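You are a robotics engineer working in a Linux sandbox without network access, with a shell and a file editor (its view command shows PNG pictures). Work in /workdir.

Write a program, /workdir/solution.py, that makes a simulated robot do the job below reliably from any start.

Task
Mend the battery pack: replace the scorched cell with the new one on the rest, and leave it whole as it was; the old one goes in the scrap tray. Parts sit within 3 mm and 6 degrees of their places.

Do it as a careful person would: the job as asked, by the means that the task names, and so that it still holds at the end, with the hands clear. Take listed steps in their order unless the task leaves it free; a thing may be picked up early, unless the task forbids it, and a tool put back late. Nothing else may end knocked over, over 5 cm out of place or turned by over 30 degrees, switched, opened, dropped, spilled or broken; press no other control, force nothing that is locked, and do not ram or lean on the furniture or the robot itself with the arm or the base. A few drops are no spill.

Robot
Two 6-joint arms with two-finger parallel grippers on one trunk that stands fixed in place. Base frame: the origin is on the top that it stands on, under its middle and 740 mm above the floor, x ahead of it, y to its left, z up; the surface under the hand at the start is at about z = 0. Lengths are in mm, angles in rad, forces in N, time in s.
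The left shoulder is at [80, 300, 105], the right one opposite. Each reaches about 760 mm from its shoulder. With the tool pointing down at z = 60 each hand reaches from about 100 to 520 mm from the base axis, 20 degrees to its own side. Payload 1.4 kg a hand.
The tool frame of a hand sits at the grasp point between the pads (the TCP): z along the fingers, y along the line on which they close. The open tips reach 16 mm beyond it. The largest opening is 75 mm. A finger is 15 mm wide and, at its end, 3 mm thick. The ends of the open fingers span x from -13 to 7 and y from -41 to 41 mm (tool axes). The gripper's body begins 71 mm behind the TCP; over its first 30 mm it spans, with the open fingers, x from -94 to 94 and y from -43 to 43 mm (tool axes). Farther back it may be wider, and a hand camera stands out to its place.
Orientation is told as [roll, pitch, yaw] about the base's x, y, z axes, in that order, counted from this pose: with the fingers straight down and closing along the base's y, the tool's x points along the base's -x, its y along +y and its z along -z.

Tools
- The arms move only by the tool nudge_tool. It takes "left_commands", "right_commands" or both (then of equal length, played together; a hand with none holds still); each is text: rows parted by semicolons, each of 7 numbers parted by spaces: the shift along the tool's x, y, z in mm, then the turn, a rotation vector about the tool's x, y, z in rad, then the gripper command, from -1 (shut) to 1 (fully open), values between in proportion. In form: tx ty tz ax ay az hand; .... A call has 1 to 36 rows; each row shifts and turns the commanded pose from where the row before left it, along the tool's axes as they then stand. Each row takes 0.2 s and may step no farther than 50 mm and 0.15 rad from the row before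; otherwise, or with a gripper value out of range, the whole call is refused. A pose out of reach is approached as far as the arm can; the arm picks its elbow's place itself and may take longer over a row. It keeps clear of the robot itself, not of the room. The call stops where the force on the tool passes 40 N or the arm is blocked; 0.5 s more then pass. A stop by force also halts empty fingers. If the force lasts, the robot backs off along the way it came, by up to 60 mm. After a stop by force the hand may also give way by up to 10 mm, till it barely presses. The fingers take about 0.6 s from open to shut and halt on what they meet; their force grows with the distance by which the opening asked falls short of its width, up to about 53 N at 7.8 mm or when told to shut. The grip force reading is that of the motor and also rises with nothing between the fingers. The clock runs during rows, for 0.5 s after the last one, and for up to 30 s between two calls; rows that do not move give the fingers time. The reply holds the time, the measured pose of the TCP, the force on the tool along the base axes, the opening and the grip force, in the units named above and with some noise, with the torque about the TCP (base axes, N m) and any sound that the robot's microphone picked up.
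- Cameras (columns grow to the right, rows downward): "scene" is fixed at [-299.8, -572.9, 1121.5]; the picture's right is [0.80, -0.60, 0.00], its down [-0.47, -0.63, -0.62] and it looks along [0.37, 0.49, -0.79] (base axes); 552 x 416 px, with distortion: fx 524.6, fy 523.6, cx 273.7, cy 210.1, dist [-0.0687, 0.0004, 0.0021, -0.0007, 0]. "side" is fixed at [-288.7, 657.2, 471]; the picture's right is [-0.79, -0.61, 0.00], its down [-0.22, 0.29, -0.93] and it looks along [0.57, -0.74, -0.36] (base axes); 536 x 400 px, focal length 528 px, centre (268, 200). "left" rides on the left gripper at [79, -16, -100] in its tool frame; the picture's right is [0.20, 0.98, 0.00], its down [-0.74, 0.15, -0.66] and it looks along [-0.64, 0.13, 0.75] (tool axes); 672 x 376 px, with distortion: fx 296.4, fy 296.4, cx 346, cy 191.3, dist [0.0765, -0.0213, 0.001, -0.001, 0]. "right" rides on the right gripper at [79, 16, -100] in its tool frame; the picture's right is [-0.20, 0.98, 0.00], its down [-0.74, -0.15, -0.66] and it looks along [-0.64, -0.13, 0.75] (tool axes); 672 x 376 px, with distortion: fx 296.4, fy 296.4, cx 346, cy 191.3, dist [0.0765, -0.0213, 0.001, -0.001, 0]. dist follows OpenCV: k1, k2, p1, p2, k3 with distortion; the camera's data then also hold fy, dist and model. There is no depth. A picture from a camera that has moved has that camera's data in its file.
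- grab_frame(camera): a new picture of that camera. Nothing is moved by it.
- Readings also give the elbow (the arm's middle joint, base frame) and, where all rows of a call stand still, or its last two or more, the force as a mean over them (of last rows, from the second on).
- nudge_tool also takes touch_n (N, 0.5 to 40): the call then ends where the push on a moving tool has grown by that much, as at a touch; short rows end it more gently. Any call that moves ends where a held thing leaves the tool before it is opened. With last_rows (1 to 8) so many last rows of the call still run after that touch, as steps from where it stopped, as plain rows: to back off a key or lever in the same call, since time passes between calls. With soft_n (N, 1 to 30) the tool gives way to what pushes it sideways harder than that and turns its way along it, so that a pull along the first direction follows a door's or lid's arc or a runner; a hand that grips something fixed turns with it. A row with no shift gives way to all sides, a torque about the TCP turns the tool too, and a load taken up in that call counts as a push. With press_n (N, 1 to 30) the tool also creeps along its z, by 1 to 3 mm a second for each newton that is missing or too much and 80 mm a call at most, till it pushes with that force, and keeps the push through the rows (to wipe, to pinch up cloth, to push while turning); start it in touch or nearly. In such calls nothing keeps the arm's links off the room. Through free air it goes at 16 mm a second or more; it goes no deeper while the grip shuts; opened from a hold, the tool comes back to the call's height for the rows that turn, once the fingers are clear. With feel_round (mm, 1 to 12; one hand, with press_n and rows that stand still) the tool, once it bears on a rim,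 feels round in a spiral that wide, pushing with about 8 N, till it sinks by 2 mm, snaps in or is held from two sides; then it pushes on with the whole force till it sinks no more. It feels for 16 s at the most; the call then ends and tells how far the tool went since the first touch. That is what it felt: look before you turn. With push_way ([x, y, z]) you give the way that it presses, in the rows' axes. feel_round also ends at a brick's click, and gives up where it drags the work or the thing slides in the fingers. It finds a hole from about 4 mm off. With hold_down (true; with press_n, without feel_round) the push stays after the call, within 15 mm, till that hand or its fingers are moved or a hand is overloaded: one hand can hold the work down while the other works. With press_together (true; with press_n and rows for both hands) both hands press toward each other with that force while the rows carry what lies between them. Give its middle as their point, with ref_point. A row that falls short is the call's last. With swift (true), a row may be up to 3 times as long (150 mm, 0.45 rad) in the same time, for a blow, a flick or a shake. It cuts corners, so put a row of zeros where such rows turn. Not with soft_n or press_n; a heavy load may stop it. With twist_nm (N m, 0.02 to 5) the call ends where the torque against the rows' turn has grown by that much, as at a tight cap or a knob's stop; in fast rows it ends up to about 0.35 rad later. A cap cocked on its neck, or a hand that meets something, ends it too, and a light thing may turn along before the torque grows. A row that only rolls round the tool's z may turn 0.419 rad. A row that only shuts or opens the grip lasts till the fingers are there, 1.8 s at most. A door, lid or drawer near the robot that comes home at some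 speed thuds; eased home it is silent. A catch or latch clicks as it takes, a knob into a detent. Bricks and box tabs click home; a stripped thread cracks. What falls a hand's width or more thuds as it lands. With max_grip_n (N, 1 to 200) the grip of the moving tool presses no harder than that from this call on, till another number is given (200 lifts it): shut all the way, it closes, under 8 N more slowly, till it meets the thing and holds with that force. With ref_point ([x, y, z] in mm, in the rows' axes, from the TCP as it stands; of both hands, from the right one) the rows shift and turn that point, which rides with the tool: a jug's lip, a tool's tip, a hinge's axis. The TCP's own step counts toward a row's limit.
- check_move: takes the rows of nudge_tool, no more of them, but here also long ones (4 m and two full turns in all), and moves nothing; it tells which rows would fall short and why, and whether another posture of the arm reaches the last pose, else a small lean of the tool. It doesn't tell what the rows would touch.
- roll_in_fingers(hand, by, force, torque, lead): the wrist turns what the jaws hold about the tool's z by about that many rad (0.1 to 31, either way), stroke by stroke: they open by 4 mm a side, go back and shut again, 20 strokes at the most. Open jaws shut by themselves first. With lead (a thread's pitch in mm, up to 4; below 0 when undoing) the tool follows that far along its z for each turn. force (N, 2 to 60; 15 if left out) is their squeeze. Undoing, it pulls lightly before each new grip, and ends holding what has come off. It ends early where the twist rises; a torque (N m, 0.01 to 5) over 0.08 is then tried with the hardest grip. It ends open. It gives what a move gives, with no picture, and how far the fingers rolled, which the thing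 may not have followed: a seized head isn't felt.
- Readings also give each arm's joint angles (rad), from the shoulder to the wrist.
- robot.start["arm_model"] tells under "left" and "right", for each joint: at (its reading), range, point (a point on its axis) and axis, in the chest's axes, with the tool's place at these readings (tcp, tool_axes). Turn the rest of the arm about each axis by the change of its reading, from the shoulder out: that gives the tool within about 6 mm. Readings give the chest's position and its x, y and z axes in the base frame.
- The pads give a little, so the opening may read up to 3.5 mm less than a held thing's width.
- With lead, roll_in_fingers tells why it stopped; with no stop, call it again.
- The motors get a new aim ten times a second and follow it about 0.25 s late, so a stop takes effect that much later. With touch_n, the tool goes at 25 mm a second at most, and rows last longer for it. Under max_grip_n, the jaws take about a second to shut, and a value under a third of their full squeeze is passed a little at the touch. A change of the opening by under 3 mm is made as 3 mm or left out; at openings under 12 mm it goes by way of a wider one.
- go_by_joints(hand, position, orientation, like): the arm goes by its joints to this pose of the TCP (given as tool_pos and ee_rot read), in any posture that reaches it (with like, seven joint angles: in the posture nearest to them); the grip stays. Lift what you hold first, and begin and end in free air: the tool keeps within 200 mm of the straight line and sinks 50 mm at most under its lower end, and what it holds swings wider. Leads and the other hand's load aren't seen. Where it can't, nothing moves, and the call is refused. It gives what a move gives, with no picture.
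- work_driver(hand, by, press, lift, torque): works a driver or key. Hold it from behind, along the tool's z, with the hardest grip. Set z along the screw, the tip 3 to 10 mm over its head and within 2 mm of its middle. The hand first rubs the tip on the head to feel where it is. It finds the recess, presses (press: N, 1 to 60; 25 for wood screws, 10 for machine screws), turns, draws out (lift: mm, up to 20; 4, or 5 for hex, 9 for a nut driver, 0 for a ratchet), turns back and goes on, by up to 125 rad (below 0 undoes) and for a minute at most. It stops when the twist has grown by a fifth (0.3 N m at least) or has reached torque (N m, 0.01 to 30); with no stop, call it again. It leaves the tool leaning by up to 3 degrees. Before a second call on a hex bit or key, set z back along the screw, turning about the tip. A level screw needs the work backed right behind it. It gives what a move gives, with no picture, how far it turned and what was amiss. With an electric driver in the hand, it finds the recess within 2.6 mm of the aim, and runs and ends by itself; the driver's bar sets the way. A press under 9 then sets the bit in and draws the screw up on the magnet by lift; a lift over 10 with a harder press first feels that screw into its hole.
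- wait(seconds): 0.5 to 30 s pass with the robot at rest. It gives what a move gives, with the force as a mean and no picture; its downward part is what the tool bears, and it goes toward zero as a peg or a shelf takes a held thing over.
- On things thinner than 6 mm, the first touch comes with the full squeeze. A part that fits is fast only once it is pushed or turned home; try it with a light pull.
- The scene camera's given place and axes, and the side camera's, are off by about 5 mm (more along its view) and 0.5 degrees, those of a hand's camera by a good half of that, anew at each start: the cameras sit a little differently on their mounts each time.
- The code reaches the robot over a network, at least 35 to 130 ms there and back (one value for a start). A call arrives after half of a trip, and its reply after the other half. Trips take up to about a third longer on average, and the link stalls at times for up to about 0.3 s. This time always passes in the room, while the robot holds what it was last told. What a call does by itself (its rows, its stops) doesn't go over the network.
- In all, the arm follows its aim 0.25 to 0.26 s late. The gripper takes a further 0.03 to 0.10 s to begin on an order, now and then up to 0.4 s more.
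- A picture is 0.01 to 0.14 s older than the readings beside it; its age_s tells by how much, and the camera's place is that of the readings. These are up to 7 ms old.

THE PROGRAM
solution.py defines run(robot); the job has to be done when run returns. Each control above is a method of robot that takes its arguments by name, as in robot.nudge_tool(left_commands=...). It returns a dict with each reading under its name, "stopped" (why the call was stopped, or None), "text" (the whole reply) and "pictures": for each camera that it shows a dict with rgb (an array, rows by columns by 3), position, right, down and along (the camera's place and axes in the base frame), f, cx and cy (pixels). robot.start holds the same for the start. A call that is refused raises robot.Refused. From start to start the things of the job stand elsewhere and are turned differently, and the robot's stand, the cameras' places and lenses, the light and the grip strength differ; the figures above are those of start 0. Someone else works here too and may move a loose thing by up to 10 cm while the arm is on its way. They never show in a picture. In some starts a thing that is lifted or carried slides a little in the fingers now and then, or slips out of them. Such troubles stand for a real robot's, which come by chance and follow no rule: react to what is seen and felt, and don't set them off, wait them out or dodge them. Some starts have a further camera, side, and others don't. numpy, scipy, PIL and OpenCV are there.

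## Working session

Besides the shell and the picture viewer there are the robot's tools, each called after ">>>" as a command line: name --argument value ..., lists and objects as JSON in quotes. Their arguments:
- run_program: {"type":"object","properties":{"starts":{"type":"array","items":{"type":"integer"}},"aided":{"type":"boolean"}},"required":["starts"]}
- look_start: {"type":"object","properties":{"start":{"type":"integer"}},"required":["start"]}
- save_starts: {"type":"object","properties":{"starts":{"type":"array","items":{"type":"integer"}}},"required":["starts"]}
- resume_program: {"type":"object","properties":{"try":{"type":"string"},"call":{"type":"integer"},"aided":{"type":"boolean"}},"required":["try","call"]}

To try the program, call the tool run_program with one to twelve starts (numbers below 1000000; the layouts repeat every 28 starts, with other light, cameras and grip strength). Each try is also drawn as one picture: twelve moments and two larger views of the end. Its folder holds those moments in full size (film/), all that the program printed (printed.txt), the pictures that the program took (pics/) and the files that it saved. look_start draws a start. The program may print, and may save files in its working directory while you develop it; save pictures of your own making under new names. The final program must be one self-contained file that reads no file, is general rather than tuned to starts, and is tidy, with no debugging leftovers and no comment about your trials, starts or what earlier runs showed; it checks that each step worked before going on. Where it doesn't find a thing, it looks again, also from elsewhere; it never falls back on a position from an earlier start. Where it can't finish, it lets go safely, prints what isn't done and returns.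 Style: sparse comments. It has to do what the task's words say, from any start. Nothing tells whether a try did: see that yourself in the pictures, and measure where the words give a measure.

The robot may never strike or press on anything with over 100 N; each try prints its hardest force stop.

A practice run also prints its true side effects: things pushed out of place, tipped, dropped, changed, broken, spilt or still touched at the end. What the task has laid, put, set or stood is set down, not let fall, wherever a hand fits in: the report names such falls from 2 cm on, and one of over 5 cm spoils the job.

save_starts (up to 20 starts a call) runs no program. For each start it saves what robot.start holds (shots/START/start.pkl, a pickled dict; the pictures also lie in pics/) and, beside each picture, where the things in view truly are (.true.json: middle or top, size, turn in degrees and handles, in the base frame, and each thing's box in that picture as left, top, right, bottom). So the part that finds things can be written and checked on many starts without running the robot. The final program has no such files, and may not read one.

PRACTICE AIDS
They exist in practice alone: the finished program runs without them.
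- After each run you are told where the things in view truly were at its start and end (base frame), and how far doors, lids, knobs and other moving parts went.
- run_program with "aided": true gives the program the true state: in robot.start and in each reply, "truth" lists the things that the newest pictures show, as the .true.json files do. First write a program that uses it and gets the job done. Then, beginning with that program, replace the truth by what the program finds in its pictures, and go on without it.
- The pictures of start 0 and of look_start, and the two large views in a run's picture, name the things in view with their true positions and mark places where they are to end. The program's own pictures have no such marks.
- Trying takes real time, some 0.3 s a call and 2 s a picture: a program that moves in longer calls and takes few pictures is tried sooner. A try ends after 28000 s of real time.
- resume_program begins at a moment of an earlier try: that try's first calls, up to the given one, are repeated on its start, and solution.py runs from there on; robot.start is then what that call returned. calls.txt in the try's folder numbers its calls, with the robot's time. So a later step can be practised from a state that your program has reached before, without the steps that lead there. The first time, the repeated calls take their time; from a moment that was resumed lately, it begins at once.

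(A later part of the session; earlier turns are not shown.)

View /workdir/v/a.png

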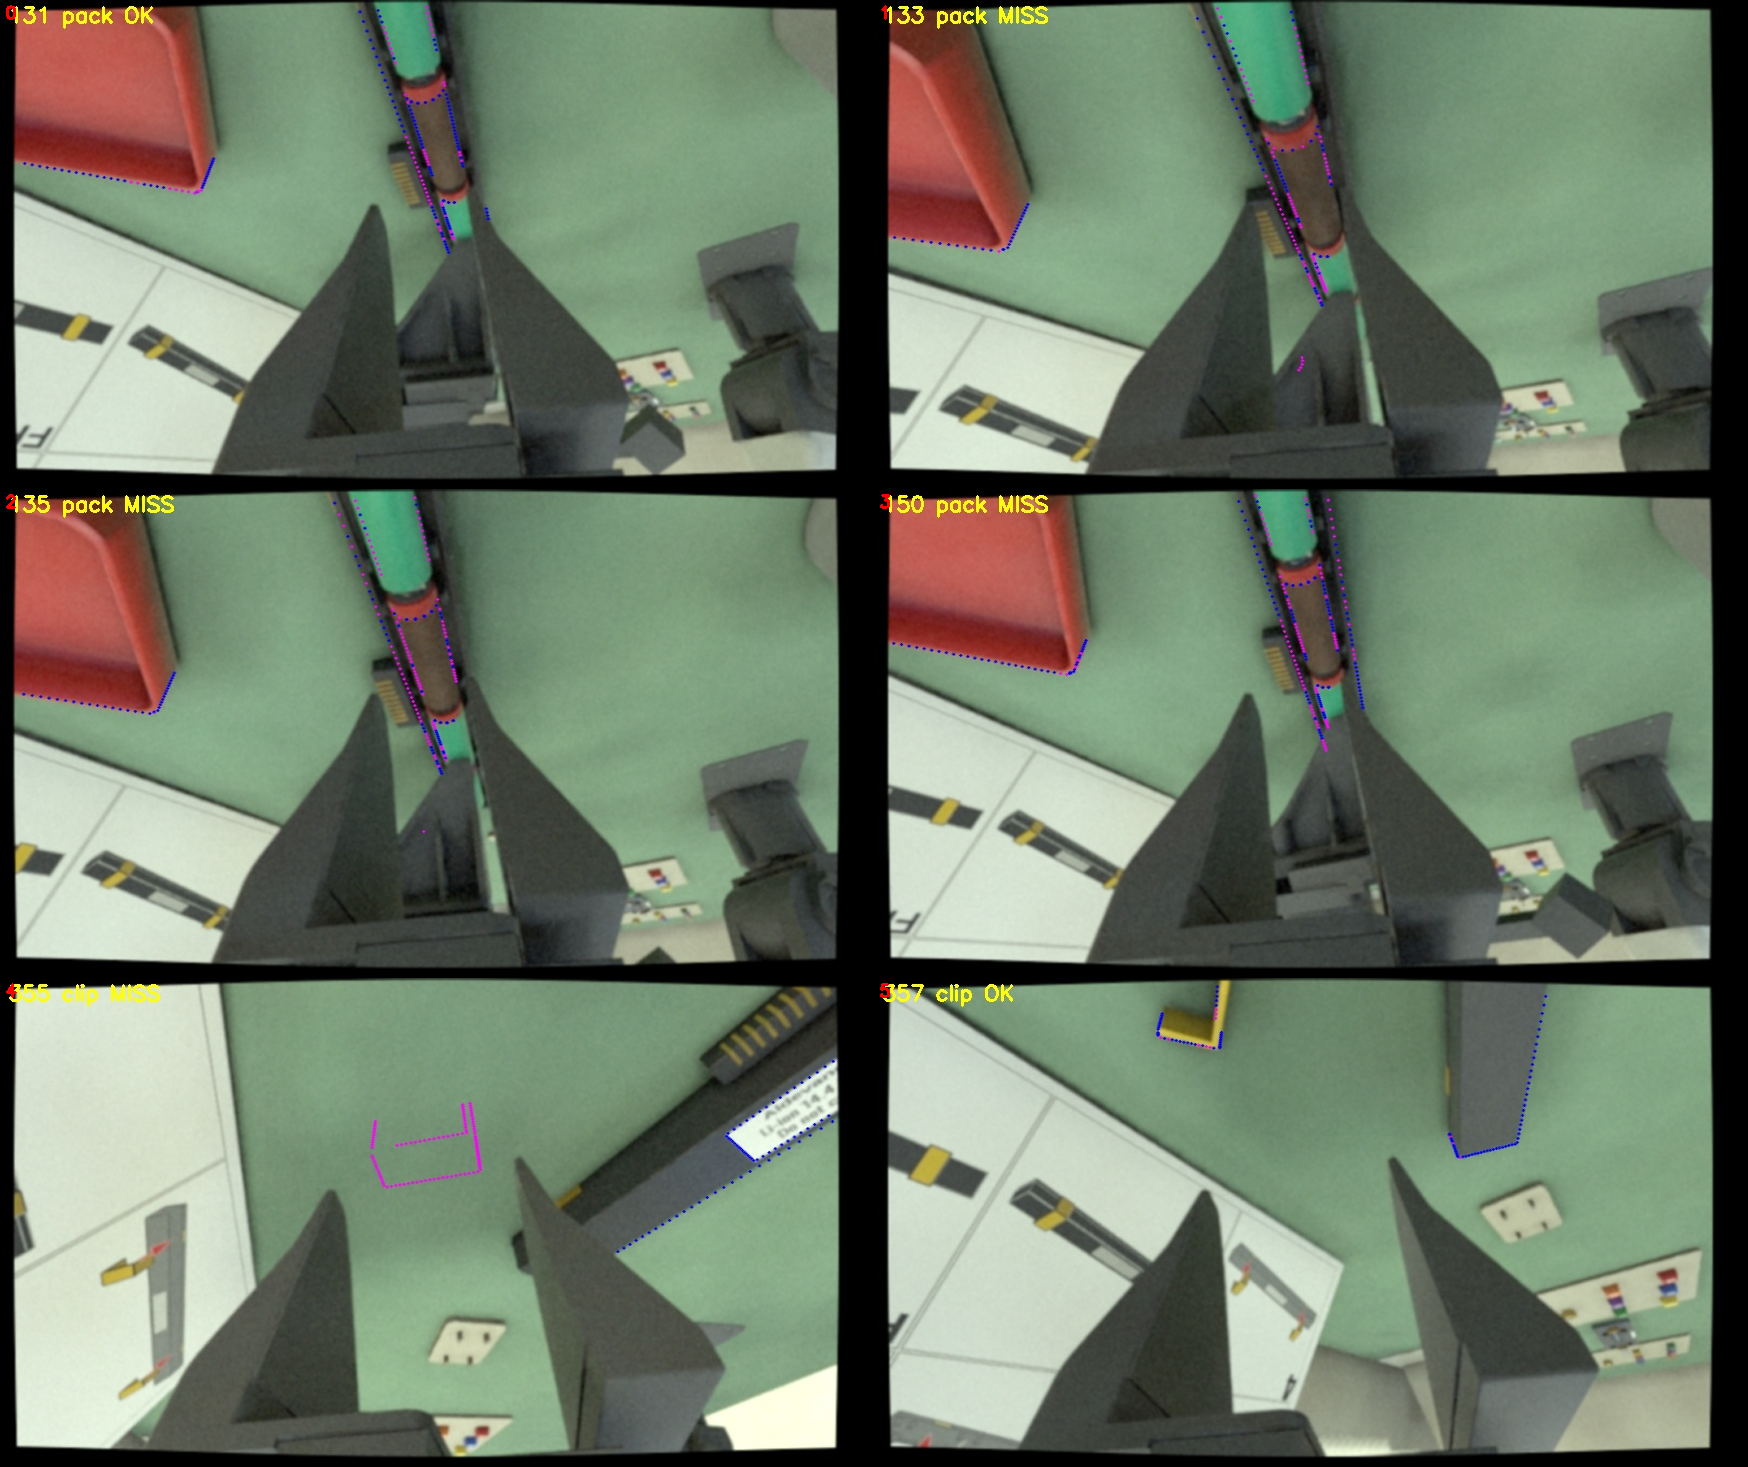

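```bash
cd /workdir && ls && wc -l src/* dev/tail.py && cat src/a_base.py src/b_arm.py
```

```text
__pycache__
build.sh
dev
pics
runs
shots
solution.py
src
start0
truth.txt
v
  123 src/a_base.py
  222 src/b_arm.py
  102 src/c_view.py
  102 src/d_parts.py
  378 src/e_scene.py
  285 src/f_plan.py
  532 src/g_task.py
  121 dev/tail.py
 1865 total
"""Replaces the scorched cell of a battery pack, using both arms and their hand cameras."""
import contextlib
import itertools
import re

import cv2
import numpy as np
from scipy import ndimage
from scipy.spatial.transform import Rotation

X, Y, Z = 0, 1, 2


class Setback(Exception):
    """A step did not work, but may be tried again."""


class Shortfall(Setback):
    """The robot ended a move short of its own body or of the other arm."""


# ---------------------------------------------------------------- geometry

def shift(x=0.0, y=0.0, z=0.0):
    T = np.eye(4)
    T[:3, 3] = x, y, z
    return T


def turn(axis, angle):
    T = np.eye(4)
    i, j = (axis + 1) % 3, (axis + 2) % 3
    T[i, i] = T[j, j] = np.cos(angle)
    T[j, i] = np.sin(angle)
    T[i, j] = -T[j, i]
    return T


def inverse(T):
    out = np.eye(4)
    out[:3, :3] = T[:3, :3].T
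    out[:3, 3] = -T[:3, 3] @ T[:3, :3]
    return out


def apply(T, points):
    return np.asarray(points) @ T[:3, :3].T + T[:3, 3]


def twist(v):
    T = shift(*v[:3])
    T[:3, :3] = cv2.Rodrigues(np.array(v[3:], float))[0]
    return T


def offset(A, B):
    """The shift and rotation vector that lead from pose A to pose B, in A's axes."""
    D = inverse(A) @ B
    return np.r_[D[:3, 3], Rotation.from_matrix(D[:3, :3]).as_rotvec()]


def raised(T, height):
    return shift(z=height) @ T


def heading(T):
    return np.arctan2(T[1, 0], T[0, 0])


def norm(v):
    return np.linalg.norm(v, axis=-1)


# ---------------------------------------------------------------- kinematics

DOWN = turn(Y, np.pi)
TO_TOOL = shift(166.3, 0, -44) @ turn(Y, np.pi / 2)
AXES = Z, Y, Y, Y, Z, X
LINKS = [shift(20), shift(z=264), shift(245, 0, 60), shift(74), shift()]
LOWER = np.array([-2.3, -1.53, -1.24, -1.53, -1.53, -2.05])
UPPER = np.array([2.3, 2.05, 1.48, 1.53, 1.53, 2.05])


def chain(side, q):
    """The frames of the six joints and of the tool."""
    frames = [shift(60, 300 * side, 105) @ turn(Z, q[0])]
    for link, axis, angle in zip(LINKS, AXES[1:], q[1:]):
        frames.append(frames[-1] @ link @ turn(axis, angle))
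    return frames + [frames[-1] @ TO_TOOL]


def forward(side, q):
    return chain(side, q)[-1]


def jacobian(side, q, point=(0, 0, 0)):
    frames = chain(side, q)
    axes = np.array([F[:3, axis] for F, axis in zip(frames, AXES)])
    levers = apply(frames[-1], point) - [F[:3, 3] for F in frames[:6]]
    return np.vstack([np.cross(axes, levers).T, axes.T])


def backward(side, T):
    wrist = T @ inverse(TO_TOOL)
    w = wrist[:3, 3] - [60, 300 * side, 105]
    swing = np.arctan2(w[1], w[0])
    M = turn(Z, -swing) @ wrist
    pitch = np.arctan2(-M[2, 0], M[0, 0])
    out, up = np.hypot(w[0], w[1]) - 20 - 74 * np.cos(pitch), w[2] + 74 * np.sin(pitch)
    reach = np.hypot(out, up)
    cosine = (264 ** 2 + reach ** 2 - 245 ** 2 - 60 ** 2) / (2 * 264 * reach)
    if abs(cosine) > 1:
        return None
    shoulder = np.arctan2(out, up) - np.arccos(cosine)
    forearm = np.arctan2(264 * np.cos(shoulder) - up, out - 264 * np.sin(shoulder)) + np.arctan2(60, 245)
    return np.array([swing, shoulder, forearm - shoulder, pitch - forearm,
                     np.arcsin(np.clip(M[1, 0], -1, 1)), np.arctan2(-M[1, 2], M[1, 1])])


def joint_room(q):
    return min((q - LOWER).min(), (UPPER - q).min())


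# ---------------------------------------------------------------- moving a soft arm

STIFFNESS = np.array([80, 80, 80, 10, 10, 10]) * 1e3
FRICTION = np.array([7, 22, 19, 18, 20, 13]) * 1e-3
BACKLASH = np.array([2.7, 0.5, 0.0, 1.0, 2.0, 2.0]) * 1e-3
# An arm's calibration: joint offsets, posture-bound joint errors, backlash, base pose, camera mount.
OFFSETS, DRIFT, SLACK, BASE, MOUNT = (slice(i, i + 6) for i in range(0, 30, 6))
CALIBRATION_SPREAD = np.r_[[0.02] * 3, [0.06] * 3, np.array([1.2, 1.5, 1.5, 4, 3, 2]) * 1e-3, [8e-4] * 6,
                           [5] * 3, [0.012] * 3, [2, 2, 3], [0.006] * 3]
FINGER = np.array([(-3, 1.5, 9, 7), (-5, 3, -5, 11), (-8, 6, -22, 15), (-12, 10, -45, 21), (-38, 6, -50, 17),
                   (-15, 12, -65, 24), (-66, 8, -68, 19)])
PALM = np.array([(-20, 18, -85, 30), (-20, -18, -85, 30), (-62, 16, -89, 30), (-62, -16, -89, 30),
                 (-42, 0, -125, 36), (-40, 0, -157, 36), (79, -16, -112, 26), (30, -8, -115, 15)])
LIMBS = np.array([(5, 0, 50, 48), (-5, 0, 22, 52), (195, 0, 60, 38), (145, 0, 60, 38), (95, 0, 60, 38),
                  (45, 0, 50, 42), (0, 0, 0, 48), (0, 0, 195, 42), (0, 0, 130, 42), (0, 0, 65, 42)])
SPHERE_FRAMES = [6] * (2 * len(FINGER) + len(PALM)) + [4, 3, 2, 2, 2, 2, 2, 1, 1, 1]
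LONGEST_LAG = 108
JOINT_SETS = [list(s) for n in range(1, 7) for s in itertools.combinations(range(6), n)]


def read_pose(reply, name):
    roll, pitch, yaw = reply[name + '_ee_rot']
    return shift(*reply[name + '_tool_pos']) @ turn(Z, yaw) @ turn(Y, pitch) @ turn(X, roll) @ DOWN


class Arm:
    def __init__(self, robot, name, side):
        self.robot, self.name, self.side = robot, name, side
        self.calibration = np.zeros(30)
        self.lead = np.array([FRICTION, -FRICTION])
        self.gap = np.zeros(6)
        self.q = self.aim = self.read_joints(robot.start)
        self.other, self.in_step = None, False
        self.width = self.opening = robot.start[name + '_gripper_width']
        self.sounds, self.gain = '', np.ones(3)
        self.held_width = self.weight = self.force = 0
        picture = robot.start['pictures'][name]
        u, _, v = np.linalg.svd(np.array([picture[k] for k in ('right', 'down', 'along')]).T)
        camera = shift(*picture['position'])
        camera[:3, :3] = u @ v
        self.mount = inverse(forward(side, self.q)) @ camera

    def read_joints(self, reply):
        r, s = reply[self.name + '_joint angles'], self.side
        q = np.array([-s * r[0], r[1], r[3] - np.pi / 2, r[4], s * (r[5] - np.pi / 2), -s * r[6]])
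        T = forward(s, q)
        weights = np.repeat([1 / 0.15, 1 / 0.001], 3)
        error = (offset(T, read_pose(reply, self.name)).reshape(2, 3) @ T[:3, :3].T).ravel() * weights
        J = jacobian(s, q) * weights[:, None]
        return q + np.linalg.solve(J.T @ J + np.eye(6) / 0.0006 ** 2, J.T @ error)

    def refresh(self, reply):
        q = self.read_joints(reply)
        self.gap = np.clip(self.gap + (q - self.q) / BACKLASH.max(), -1, 1)
        self.q, self.width = q, reply[self.name + '_gripper_width']
        self.sounds += str(reply.get('heard') or '')

    def bias(self, gap=None, change=0):
        c = self.calibration + change
        return c[OFFSETS] + c[DRIFT] - (BACKLASH + c[SLACK]) * (self.gap if gap is None else gap)

    def pose(self, q=None, gap=None, change=0):
        """Where the tool truly is at the joint readings q."""
        base = twist((self.calibration + change)[BASE])
        return base @ forward(self.side, (self.q if q is None else q) + self.bias(gap, change))

    def spheres(self, q=None, width=None):
        """Centres and radii that cover the arm: where it truly is, and where the robot takes it to be."""
        q = self.q if q is None else q
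        frames = np.array([twist(self.calibration[BASE]) @ chain(self.side, q + self.bias()), chain(self.side, q)])
        finger = FINGER + [0, (self.width if width is None else width) / 2, 0, 0]
        balls = np.vstack([finger, finger * [1, -1, 1, 1], PALM * [1, self.side, 1, 1], LIMBS])
        spheres = (frames[:, SPHERE_FRAMES] @ (balls * [1, 1, 1, 0] + [0, 0, 0, 1])[..., None])[..., 0]
        spheres[..., 3] = balls[:, 3]
        return spheres

    def joints(self, T):
        """The joint readings that put the tool at T, or None."""
        q = backward(self.side, inverse(twist(self.calibration[BASE])) @ T)
        return None if q is None or joint_room(q - self.bias()) < 0 else q - self.bias()

    def send(self, aims, still=1):
        """Commands joint aims as rows, and keeps account of the commanded pose that they add up to."""
        stops = [self.aim]
        for aim in np.clip(np.reshape(aims, (-1, 6)), LOWER, UPPER):
            step = offset(forward(self.side, stops[-1]), forward(self.side, aim))
            stops += list(np.linspace(stops[-1], aim, int(max(norm(step[:3]) / 42, norm(step[3:]) / 0.13)) + 2)[1:])
        stops += stops[-1:] * still
        for i in range(0, len(stops) - 1, 36):
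            self.command(stops[i:i + 37])

    def command(self, stops):
        poses, grip = [forward(self.side, q) for q in stops], np.clip(self.opening / 37.5 - 1, -1, 1)
        rows = [offset(a, b) for a, b in zip(poses, poses[1:])]
        text = '; '.join(' '.join('%.5f' % v for v in (*row, grip)) for row in rows)
        reply = self.robot.nudge_tool(**{self.name + '_commands': text})
        self.aim, lost = stops[-1], reply[self.name + '_gripper_width'] < self.held_width - 5
        for arm in self, self.other:
            arm.refresh(reply)
            if reply['stopped'] or lost:
                arm.in_step = False
            if reply['stopped']:
                arm.aim, arm.force = arm.q, 0
        if lost and not reply['stopped']:
            self.aim, self.force = self.q + self.leading(0), 0
        if lost or reply['stopped']:
            raise Setback('the %s hand %s' % (self.name, 'lost its load' if lost else 'was held up'))
        if short := re.search(r'out of reach.*?row (\d+).*?short by ([\d.]+) mm', reply['text']):
            row = min(int(short[1]), len(rows))
            missing = min(1, float(short[2]) / (norm(rows[row - 1][:3]) + 0.1))
            self.aim, self.in_step = stops[row] + (stops[row - 1] - stops[row]) * missing, False
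            raise Shortfall('the %s arm came too near the rest of the robot' % self.name)

    def reset_aim(self):
        """Makes the robot's commanded pose known again; needs free air."""
        T = forward(self.side, np.clip(self.q, LOWER, UPPER))
        angles = Rotation.from_matrix((T @ DOWN)[:3, :3]).as_euler('xyz')
        try:
            self.refresh(self.robot.go_by_joints(hand=self.name, position=T[:3, 3].tolist(),
                                                 orientation=angles.tolist()))
            self.aim, self.in_step = backward(self.side, T), True
        except self.robot.Refused:
            pass

    def grip(self, opening):
        self.opening, self.held_width, self.weight = opening, 0, 0
        self.send([], still=4)
        self.held_width = self.width if opening == 0 else 0

    def leading(self, way):
        """How far the aim has to lead each joint to move it up, down or, at way 0, not at all."""
        return self.lead.mean(0) + way * (self.lead[0] - self.lead[1]) / 2 + self.give(self.q, self.weight)

    def give(self, q, force):
        return jacobian(self.side, q)[2] * force / STIFFNESS

    def learn_lead(self, way, extra=0):
        seen = np.clip((self.aim - self.q - self.give(self.q, self.weight) + extra) * way, 0, 2.5 * FRICTION) * way
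        for j in np.flatnonzero(way * self.in_step):
            self.lead[int(way[j] < 0), j] += 0.35 * (seen[j] - self.lead[int(way[j] < 0), j])

    def follow(self, path, pace=30, free=True):
        """Runs through joint waypoints at about `pace` mm a row."""
        path = np.array([self.q] + list(path))
        poses = [forward(self.side, q) for q in path]
        steps = np.array([offset(a, b) for a, b in zip(poses, poses[1:])])
        along = np.r_[0, np.cumsum(np.maximum(norm(steps[:, :3]), 280 * norm(steps[:, 3:])) + 1e-6)]
        count = np.arange(int(along[-1] / pace) + 3) + 1
        speed = np.minimum(1, np.minimum(count / 2.5, count[::-1] / 4))
        marks = np.cumsum(speed) / speed.sum() * along[-1]
        stops = np.array([np.interp(marks, along, joint) for joint in path.T]).T
        rates = np.diff(stops, axis=0, prepend=[self.q])
        ways = np.clip(rates / (0.08 * abs(rates).max(1, keepdims=True) + 1e-4), -1, 1)
        self.force = 0
        self.send(stops + self.leading(ways))
        way = np.trunc(ways[-1])
        self.gap = np.where(way != 0, way, self.gap)
        if free and along[-1] > 10:
            self.learn_lead(way)

    def line(self, goal, pace=20, free=True):
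        start = self.pose()
        step = offset(start, goal)
        path = [self.joints(start @ twist(step * t)) for t in np.linspace(0, 1, int(norm(step[:3]) / 8) + 2)[1:]]
        if any(q is None for q in path):
            raise Setback('a pose is out of reach')
        self.follow(path, pace, free)

    def settle(self, goal, tolerance, points=((0, 0, 0),), tries=5):
        """Trims single joints till the given tool points are in place; the others rest on their friction."""
        def error():
            T = self.pose()
            spin = T[:3, :3] @ offset(T, goal)[3:]
            return (apply(goal, points) - apply(T, points)) * [1, 1, 0.4], spin * 25

        for _ in range(tries):
            gaps, spin = error()
            if max(norm(gaps).max(), norm(spin)) < tolerance:
                return True
            blocks = [jacobian(self.side, self.q + self.bias(), p) for p in points]
            J = np.vstack([b[:3] * [[1], [1], [0.4]] for b in blocks] + [blocks[0][3:] * 25])
            wanted = np.r_[gaps.ravel(), spin]
            options = []
            for chosen in JOINT_SETS:
                step = np.zeros(6)
                step[chosen] = np.linalg.lstsq(J[:, chosen], wanted, rcond=None)[0]
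                noise = np.sum((J[:, chosen] * 0.0007) ** 2) + np.sum((J * step * 0.12) ** 2)
                options.append((np.sum((wanted - J @ step) ** 2) + noise, step))
            step = min(options, key=lambda option: option[0])[1]
            way, before = np.sign(step), self.q
            step += abs(way) * (way - self.gap) * (BACKLASH + self.calibration[SLACK])
            self.send([self.q + step + self.leading(way) - way * 0.001])
            self.learn_lead(way, way * 0.002 * (way * (self.q - before) < 0.0007))
        gaps, spin = error()
        return max(norm(gaps).max(), norm(spin)) < tolerance

    def dip(self, depth, rows=3):
        """Goes down by the shoulder alone, which is more repeatable than a move of all joints."""
        way = np.eye(6)[1]
        step = way * depth / -jacobian(self.side, self.q)[2, 1]
        self.send([self.q + self.leading(way) + step * t for t in np.linspace(0, 1, rows + 1)])

    def pushing(self, q, force):
        """The aim at which the tool, held up at q, pushes upward with that force, and the share that can be had."""
        give = self.give(q, force)
        lead = self.leading(0) + give + 0.5 * FRICTION * np.clip(give / 0.02, -1, 1)
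        lag = offset(forward(self.side, q), forward(self.side, q + lead))
        room = (np.where(lead > 0, UPPER - q, q - LOWER).clip(0) + 0.03) / (abs(lead) + 1e-9)
        share = min(1, LONGEST_LAG / max(norm(lag[:3]), 250 * norm(lag[3:]), 1), room.min())
        return q + share * lead, share

    def push(self, force, q=None, rows=3):
        """Pushes as hard as asked, or else as hard as the robot allows."""
        aim, self.force = self.pushing(self.q if q is None else q, force)[0], force
        with contextlib.suppress(Shortfall):
            self.send(np.linspace(self.aim, aim, rows + 1)[1:])

    def ease_off(self):
        if self.force:
            self.send(np.linspace(self.aim, self.q + self.leading(0), 4)[1:])
            self.force = 0
```

```bash
cd /workdir && cat src/c_view.py src/d_parts.py
```

```text
# ---------------------------------------------------------------- pictures

TABLE, DARK, YELLOW, WHITE, TEAL, RED, BROWN, HIDDEN = range(8)
PALETTE = np.array([[90, 125, 90], [55, 52, 58], [205, 160, 60], [200, 195, 190],
                    [50, 160, 115], [170, 50, 50], [100, 65, 50]], np.float32)
SHADING = np.array([0.17, 0.17, 0.4, 0.1, 0.4, 0.4, 0.3])
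WIDTH, HEIGHT, FOCUS = 672, 376, 296.4
CENTRE = np.array([335.5, 187.5])
# Outlines of the fingers and the gripper's body in the right camera, shut and fully open, from the centre.
HAND_OUTLINES = [
    ([(-5, -40), (-1, -39), (12, -3), (75, 81), (85, 109), (85, 190), (-10, 190), (-10, 157), (-10, 57), (-8, -16)],
     [(79, -57), (86, -55), (112, -20), (233, 70), (251, 97), (200, 190), (120, 190), (120, 157), (97, 57), (80, -31)]),
    ([(-3, -40), (-7, -39), (-20, -1), (-75, 89), (-100, 190), (5, 190), (5, 135), (0, -16)],
     [(-81, -25), (-87, -24), (-105, 14), (-185, 99), (-230, 190), (-60, 190), (-62, 135), (-73, -1)]),
    ([(-95, 135), (-20, 128), (20, 124), (135, 113), (160, 190), (-100, 190)],
     [(-225, 155), (-20, 130), (20, 126), (150, 120), (160, 190), (-230, 190)])]


def project(points):
    return points[..., :2] / np.maximum(points[..., 2:], 1.0) * FOCUS + CENTRE


def rays(pixels):
    return np.concatenate([(pixels - CENTRE) / FOCUS, np.ones_like(pixels[..., :1])], -1)


def tones(rgb):
    """Two hues and, with less weight, the brightness."""
    r, g, b = np.moveaxis(np.log(rgb + 6), -1, 0)
    return np.stack([g - r, g - b, 0.3 * np.log(rgb.mean(-1) + 6)], -1)


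def contrast(first, second):
    """The mix of red, green and blue that tells two colours apart best, however they are shaded."""
    shades = PALETTE[[first, second]] * SHADING[[first, second], None]
    return np.linalg.solve(shades.T @ shades + 20 ** 2 * np.eye(3), PALETTE[second] - PALETTE[first])


TONES = tones(PALETTE)
CONTRASTS = np.array([[contrast(a, b) for b in range(HIDDEN)] for a in range(HIDDEN)])


class View:
    """A hand camera's picture, undistorted, evened out by the table's colour and sorted into colours."""

    def __init__(self, picture, arm):
        self.arm, self.q, self.gap, self.width = arm, arm.q, arm.gap, arm.width
        lens = np.array([[picture['f'], 0, picture['cx'] - 0.5],
                         [0, picture.get('fy', picture['f']), picture['cy'] - 0.5], [0, 0, 1]])
        pinhole = np.array([[FOCUS, 0, CENTRE[0]], [0, FOCUS, CENTRE[1]], [0, 0, 1]])
        maps = cv2.initUndistortRectifyMap(lens, np.array(picture.get('dist', [0] * 5), float), None, pinhole,
                                           (WIDTH, HEIGHT), cv2.CV_32FC1)
        raw = np.asarray(picture['rgb'], np.float32)
        rgb = cv2.GaussianBlur(cv2.remap(raw, *maps, cv2.INTER_LINEAR), (0, 0), 0.7)
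        self.border = cv2.remap(np.ones(raw.shape[:2], np.float32), *maps, cv2.INTER_LINEAR) < 0.99
        r, g, b = np.moveaxis(rgb, -1, 0)
        green = (g > 1.06 * r) & (g < 1.9 * r) & (g > 1.08 * b) & (g > 30)
        if green.mean() > 0.04:
            arm.gain = PALETTE[TABLE] / np.median(rgb[green], 0)
        self.rgb = (rgb * arm.gain).astype(np.float32)
        smooth = tones(cv2.GaussianBlur(self.rgb, (0, 0), 0.8))
        self.colours = np.argmin([norm(smooth - tone) for tone in TONES], 0).astype(np.uint8)
        self.colours[(self.colours == TABLE) & (smooth[..., 0] < 0.17)] = WHITE

    def hide(self, spheres, slip):
        """Blanks out the own hand, displaced by `slip` pixels, and spheres given in the camera's axes."""
        mask = self.border.astype(np.uint8)
        for shut, wide in HAND_OUTLINES:
            outline = np.add(shut, np.subtract(wide, shut) * self.width / 75) * [-self.arm.side, 1]
            cv2.fillPoly(mask, [np.int32(np.round(outline + CENTRE + slip))], 1)
        mask = cv2.dilate(mask, np.ones((7, 7), np.uint8))
        for *centre, radius in spheres:
            if centre[2] > radius and norm(centre[:2]) < 2.5 * centre[2]:
                stretch = (norm(centre) / centre[2]) ** 0.5
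                cv2.circle(mask, project(np.array(centre)).astype(int).tolist(),
                           int(FOCUS * (radius + 2) / centre[2] * stretch), 1, -1)
        self.colours[mask > 0] = HIDDEN

    def colour_at(self, pixels):
        u, v = np.moveaxis(np.round(pixels), -1, 0)
        inside = (u >= 2) & (u < WIDTH - 2) & (v >= 2) & (v < HEIGHT - 2)
        return np.where(inside, self.colours[(v * inside).astype(int), (u * inside).astype(int)], HIDDEN)

    def crossings(self, pixels, normals, sides, reach):
        """Along each normal, the best places where the expected two colours meet, and how well they do."""
        steps = np.arange(-2 * reach - 6, 2 * reach + 7) / 2
        lines = (pixels[:, None] + steps[:, None] * normals[:, None]).astype(np.float32)
        rgb = cv2.remap(self.rgb, lines, None, cv2.INTER_LINEAR, borderMode=cv2.BORDER_REPLICATE)
        slope = np.einsum('nsk,nk->ns', rgb[:, 7:-3] - rgb[:, 3:-7], CONTRASTS[sides[:, 0], sides[:, 1]]).clip(0)
        before, here, after = slope[:, :-2], slope[:, 1:-1], slope[:, 2:]
        tone, (first, second) = tones(rgb), TONES[sides.T][:, :, None]
        apart = second - first
        low, high = tone[:, 1:-11], tone[:, 11:-1]
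        change = np.sum((high - low) * apart, -1) / norm(apart) ** 2
        misfit = np.maximum(norm(low - first), norm(high - second)) / norm(apart)
        score = np.clip(4 * change - 1, 0, 1) * np.clip(3 - 3 * misfit, 0, 1) * ((here >= before) & (here > after))
        score *= (self.colour_at(lines[:, 6:-6]) != HIDDEN) * here / ndimage.maximum_filter1d(here + 1e-6, 9, 1)
        places = steps[6:-6] + 0.25 * (before - after) / np.minimum(before - 2 * here + after, -1e-6)
        best = np.argsort(-score, 1)[:, :4]
        return np.take_along_axis(places, best, 1), np.take_along_axis(score, best, 1)


# ---------------------------------------------------------------- parts

class Solid:
    """A box, or a rod along x, of one colour, with points and directions along its edges."""

    def __init__(self, colour, xs, ys, zs, rod=False):
        self.colour, self.rod = colour, rod
        self.low, self.high = np.sort(np.array([xs, ys, zs], float)).T
        self.middle, self.half = (self.low + self.high) / 2, (self.high - self.low) / 2
        self.hull = np.array(list(itertools.product(xs, ys, zs)) * 2, float)
        points, ways = [], []
        if rod:
            angles = np.arange(16) * np.pi / 8
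            ring = np.c_[0 * angles, np.cos(angles), np.sin(angles)]
            points = [[x, 0, 0] + self.middle * [0, 1, 1] + ring * self.half[1] for x in xs]
            ways = [np.cross([1, 0, 0], ring)] * 2
            self.hull = np.vstack(points)[::2]
        for axis in () if rod else np.flatnonzero(self.half > 1.4):
            for corner in self.hull[:8]:
                if corner[axis] == self.low[axis] and (self.half[Z] > 0.2 or corner[Z] == self.high[Z]):
                    points.append(self.along(corner, axis))
                    ways.append(0 * points[-1] + np.eye(3)[axis])
        self.points, self.ways = np.vstack(points), np.vstack(ways)

    def along(self, point, axis):
        count = int(2 * (2 * self.half[axis]) ** 0.65)
        line = np.tile(point, (count, 1))
        line[:, axis] = np.linspace(self.low[axis] + 1, self.high[axis] - 1, count)
        return line

    def edges(self, eye):
        _, y, z = eye - self.middle
        if not self.rod or np.hypot(y, z) <= self.half[1]:
            return self.points, self.ways
        angles = np.arctan2(z, y) + np.array([-1, 1]) * np.arccos(self.half[1] / np.hypot(y, z))
        sides = np.vstack([self.along(self.middle + self.half * [0, np.cos(a), np.sin(a)], X) for a in angles])
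        return np.vstack([self.points, sides]), np.vstack([self.ways, 0 * sides + [1, 0, 0]])

    def depths(self, eye, ways):
        """How far along each ray from the eye the solid is met."""
        ends = (np.array([self.low, self.high])[..., None] - eye[:, None]) / (ways + 1e-12)
        enter, leave = ends.min(0), ends.max(0)
        if self.rod:
            start, square = (eye - self.middle)[1:], ways[1] ** 2 + ways[2] ** 2 + 1e-12
            nearest = -(start @ ways[1:]) / square
            chord = nearest ** 2 - (start @ start - self.half[1] ** 2) / square
            chord = np.sign(chord) * np.sqrt(abs(chord))
            enter[1:], leave[1:] = nearest - chord, nearest + chord
        enter = enter.max(0)
        return np.where((enter <= leave.min(0)) & (enter > 0), enter, np.inf)


def both(half):
    return -half, half


def cell_solids(colour):
    """The wrap, the red positive end, and the bare negative end, which looks like the table."""
    return [Solid(shade, xs, both(radius), both(radius), True)
            for shade, xs, radius in ((colour, (-32.4, 26), 8.8), (RED, (26, 32.5), 8.9), (TABLE, (-32.5, -31), 8.1))]


SHELL = [Solid(DARK, both(148), both(17), (0, 5.8))] + [
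    Solid(DARK, (142 * s, 145.5 * s), both(13.5), (0, 13.7)) for s in (-1, 1)] + [
    Solid(HIDDEN, (x - 4, x + 4), both(9.5), (2.5, 21.5), True) for x in range(-138, 139, 69)]
PLUG = [Solid(DARK, both(24.3), (17, 30), (0, 8.6)), Solid(YELLOW, both(17.5), (21.5, 30.8), (3, 9.6))]
LID = [Solid(DARK, both(148), both(17), both(9.5)), Solid(WHITE, both(35.3), both(12.25), (9.7, 9.72))]
CLIP = [Solid(YELLOW, both(9.15), both(20.45), (10.7, 13.3))] + [
    Solid(YELLOW, both(9.15), (17.3 * s, 20.45 * s), (-13, 13.3)) for s in (-1, 1)]
TRAY = [Solid(RED, both(57), both(42), (0, 4))] + [
    Solid(RED, xs, ys, (2, 28)) for s in (-1, 1)
    for xs, ys in (((57 * s, 60 * s), both(43)), (both(58), (42 * s, 45 * s)))]
LID_SEAT = shift(z=15.5)
CLIP_SEATS = [shift(x, 0, 15) for x in (-104, 104)]
BAYS = [shift(x, 0, 12) for x in (-103.5, -34.5, 34.5, 103.5)]


class Part:
    """A rigid thing whose parent is the table (None), another part or an arm."""

    def __init__(self, name, solids, marks=(), rests=(np.eye(4),), blur=1.0, play=1.0, depth=4.0,
                 handle=np.eye(4), weight=0.0):
        self.name, self.solids, self.marks, self.rests = name, solids, marks, rests
        self.blur, self.play, self.depth, self.handle, self.weight = blur, np.array(play), depth, handle, weight
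        self.parent = self.local = self.seen = self.seat = None
        self.round = solids[0].rod
        self.hull = np.vstack([solid.hull for solid in solids])

    def resting(self, T):
        """The pose T, moved up or down onto the table."""
        return raised(T, -apply(T, self.hull)[:, 2].min())

    def flat(self, T):
        return self.resting(shift(*T[:3, 3]) @ turn(Z, heading(T)))

    def width(self, grasp):
        return np.ptp(apply(inverse(grasp), self.hull)[:, 1])

    def ends(self):
        return np.outer([-1, 1], [self.hull[:, 0].max(), 0, 0])
```

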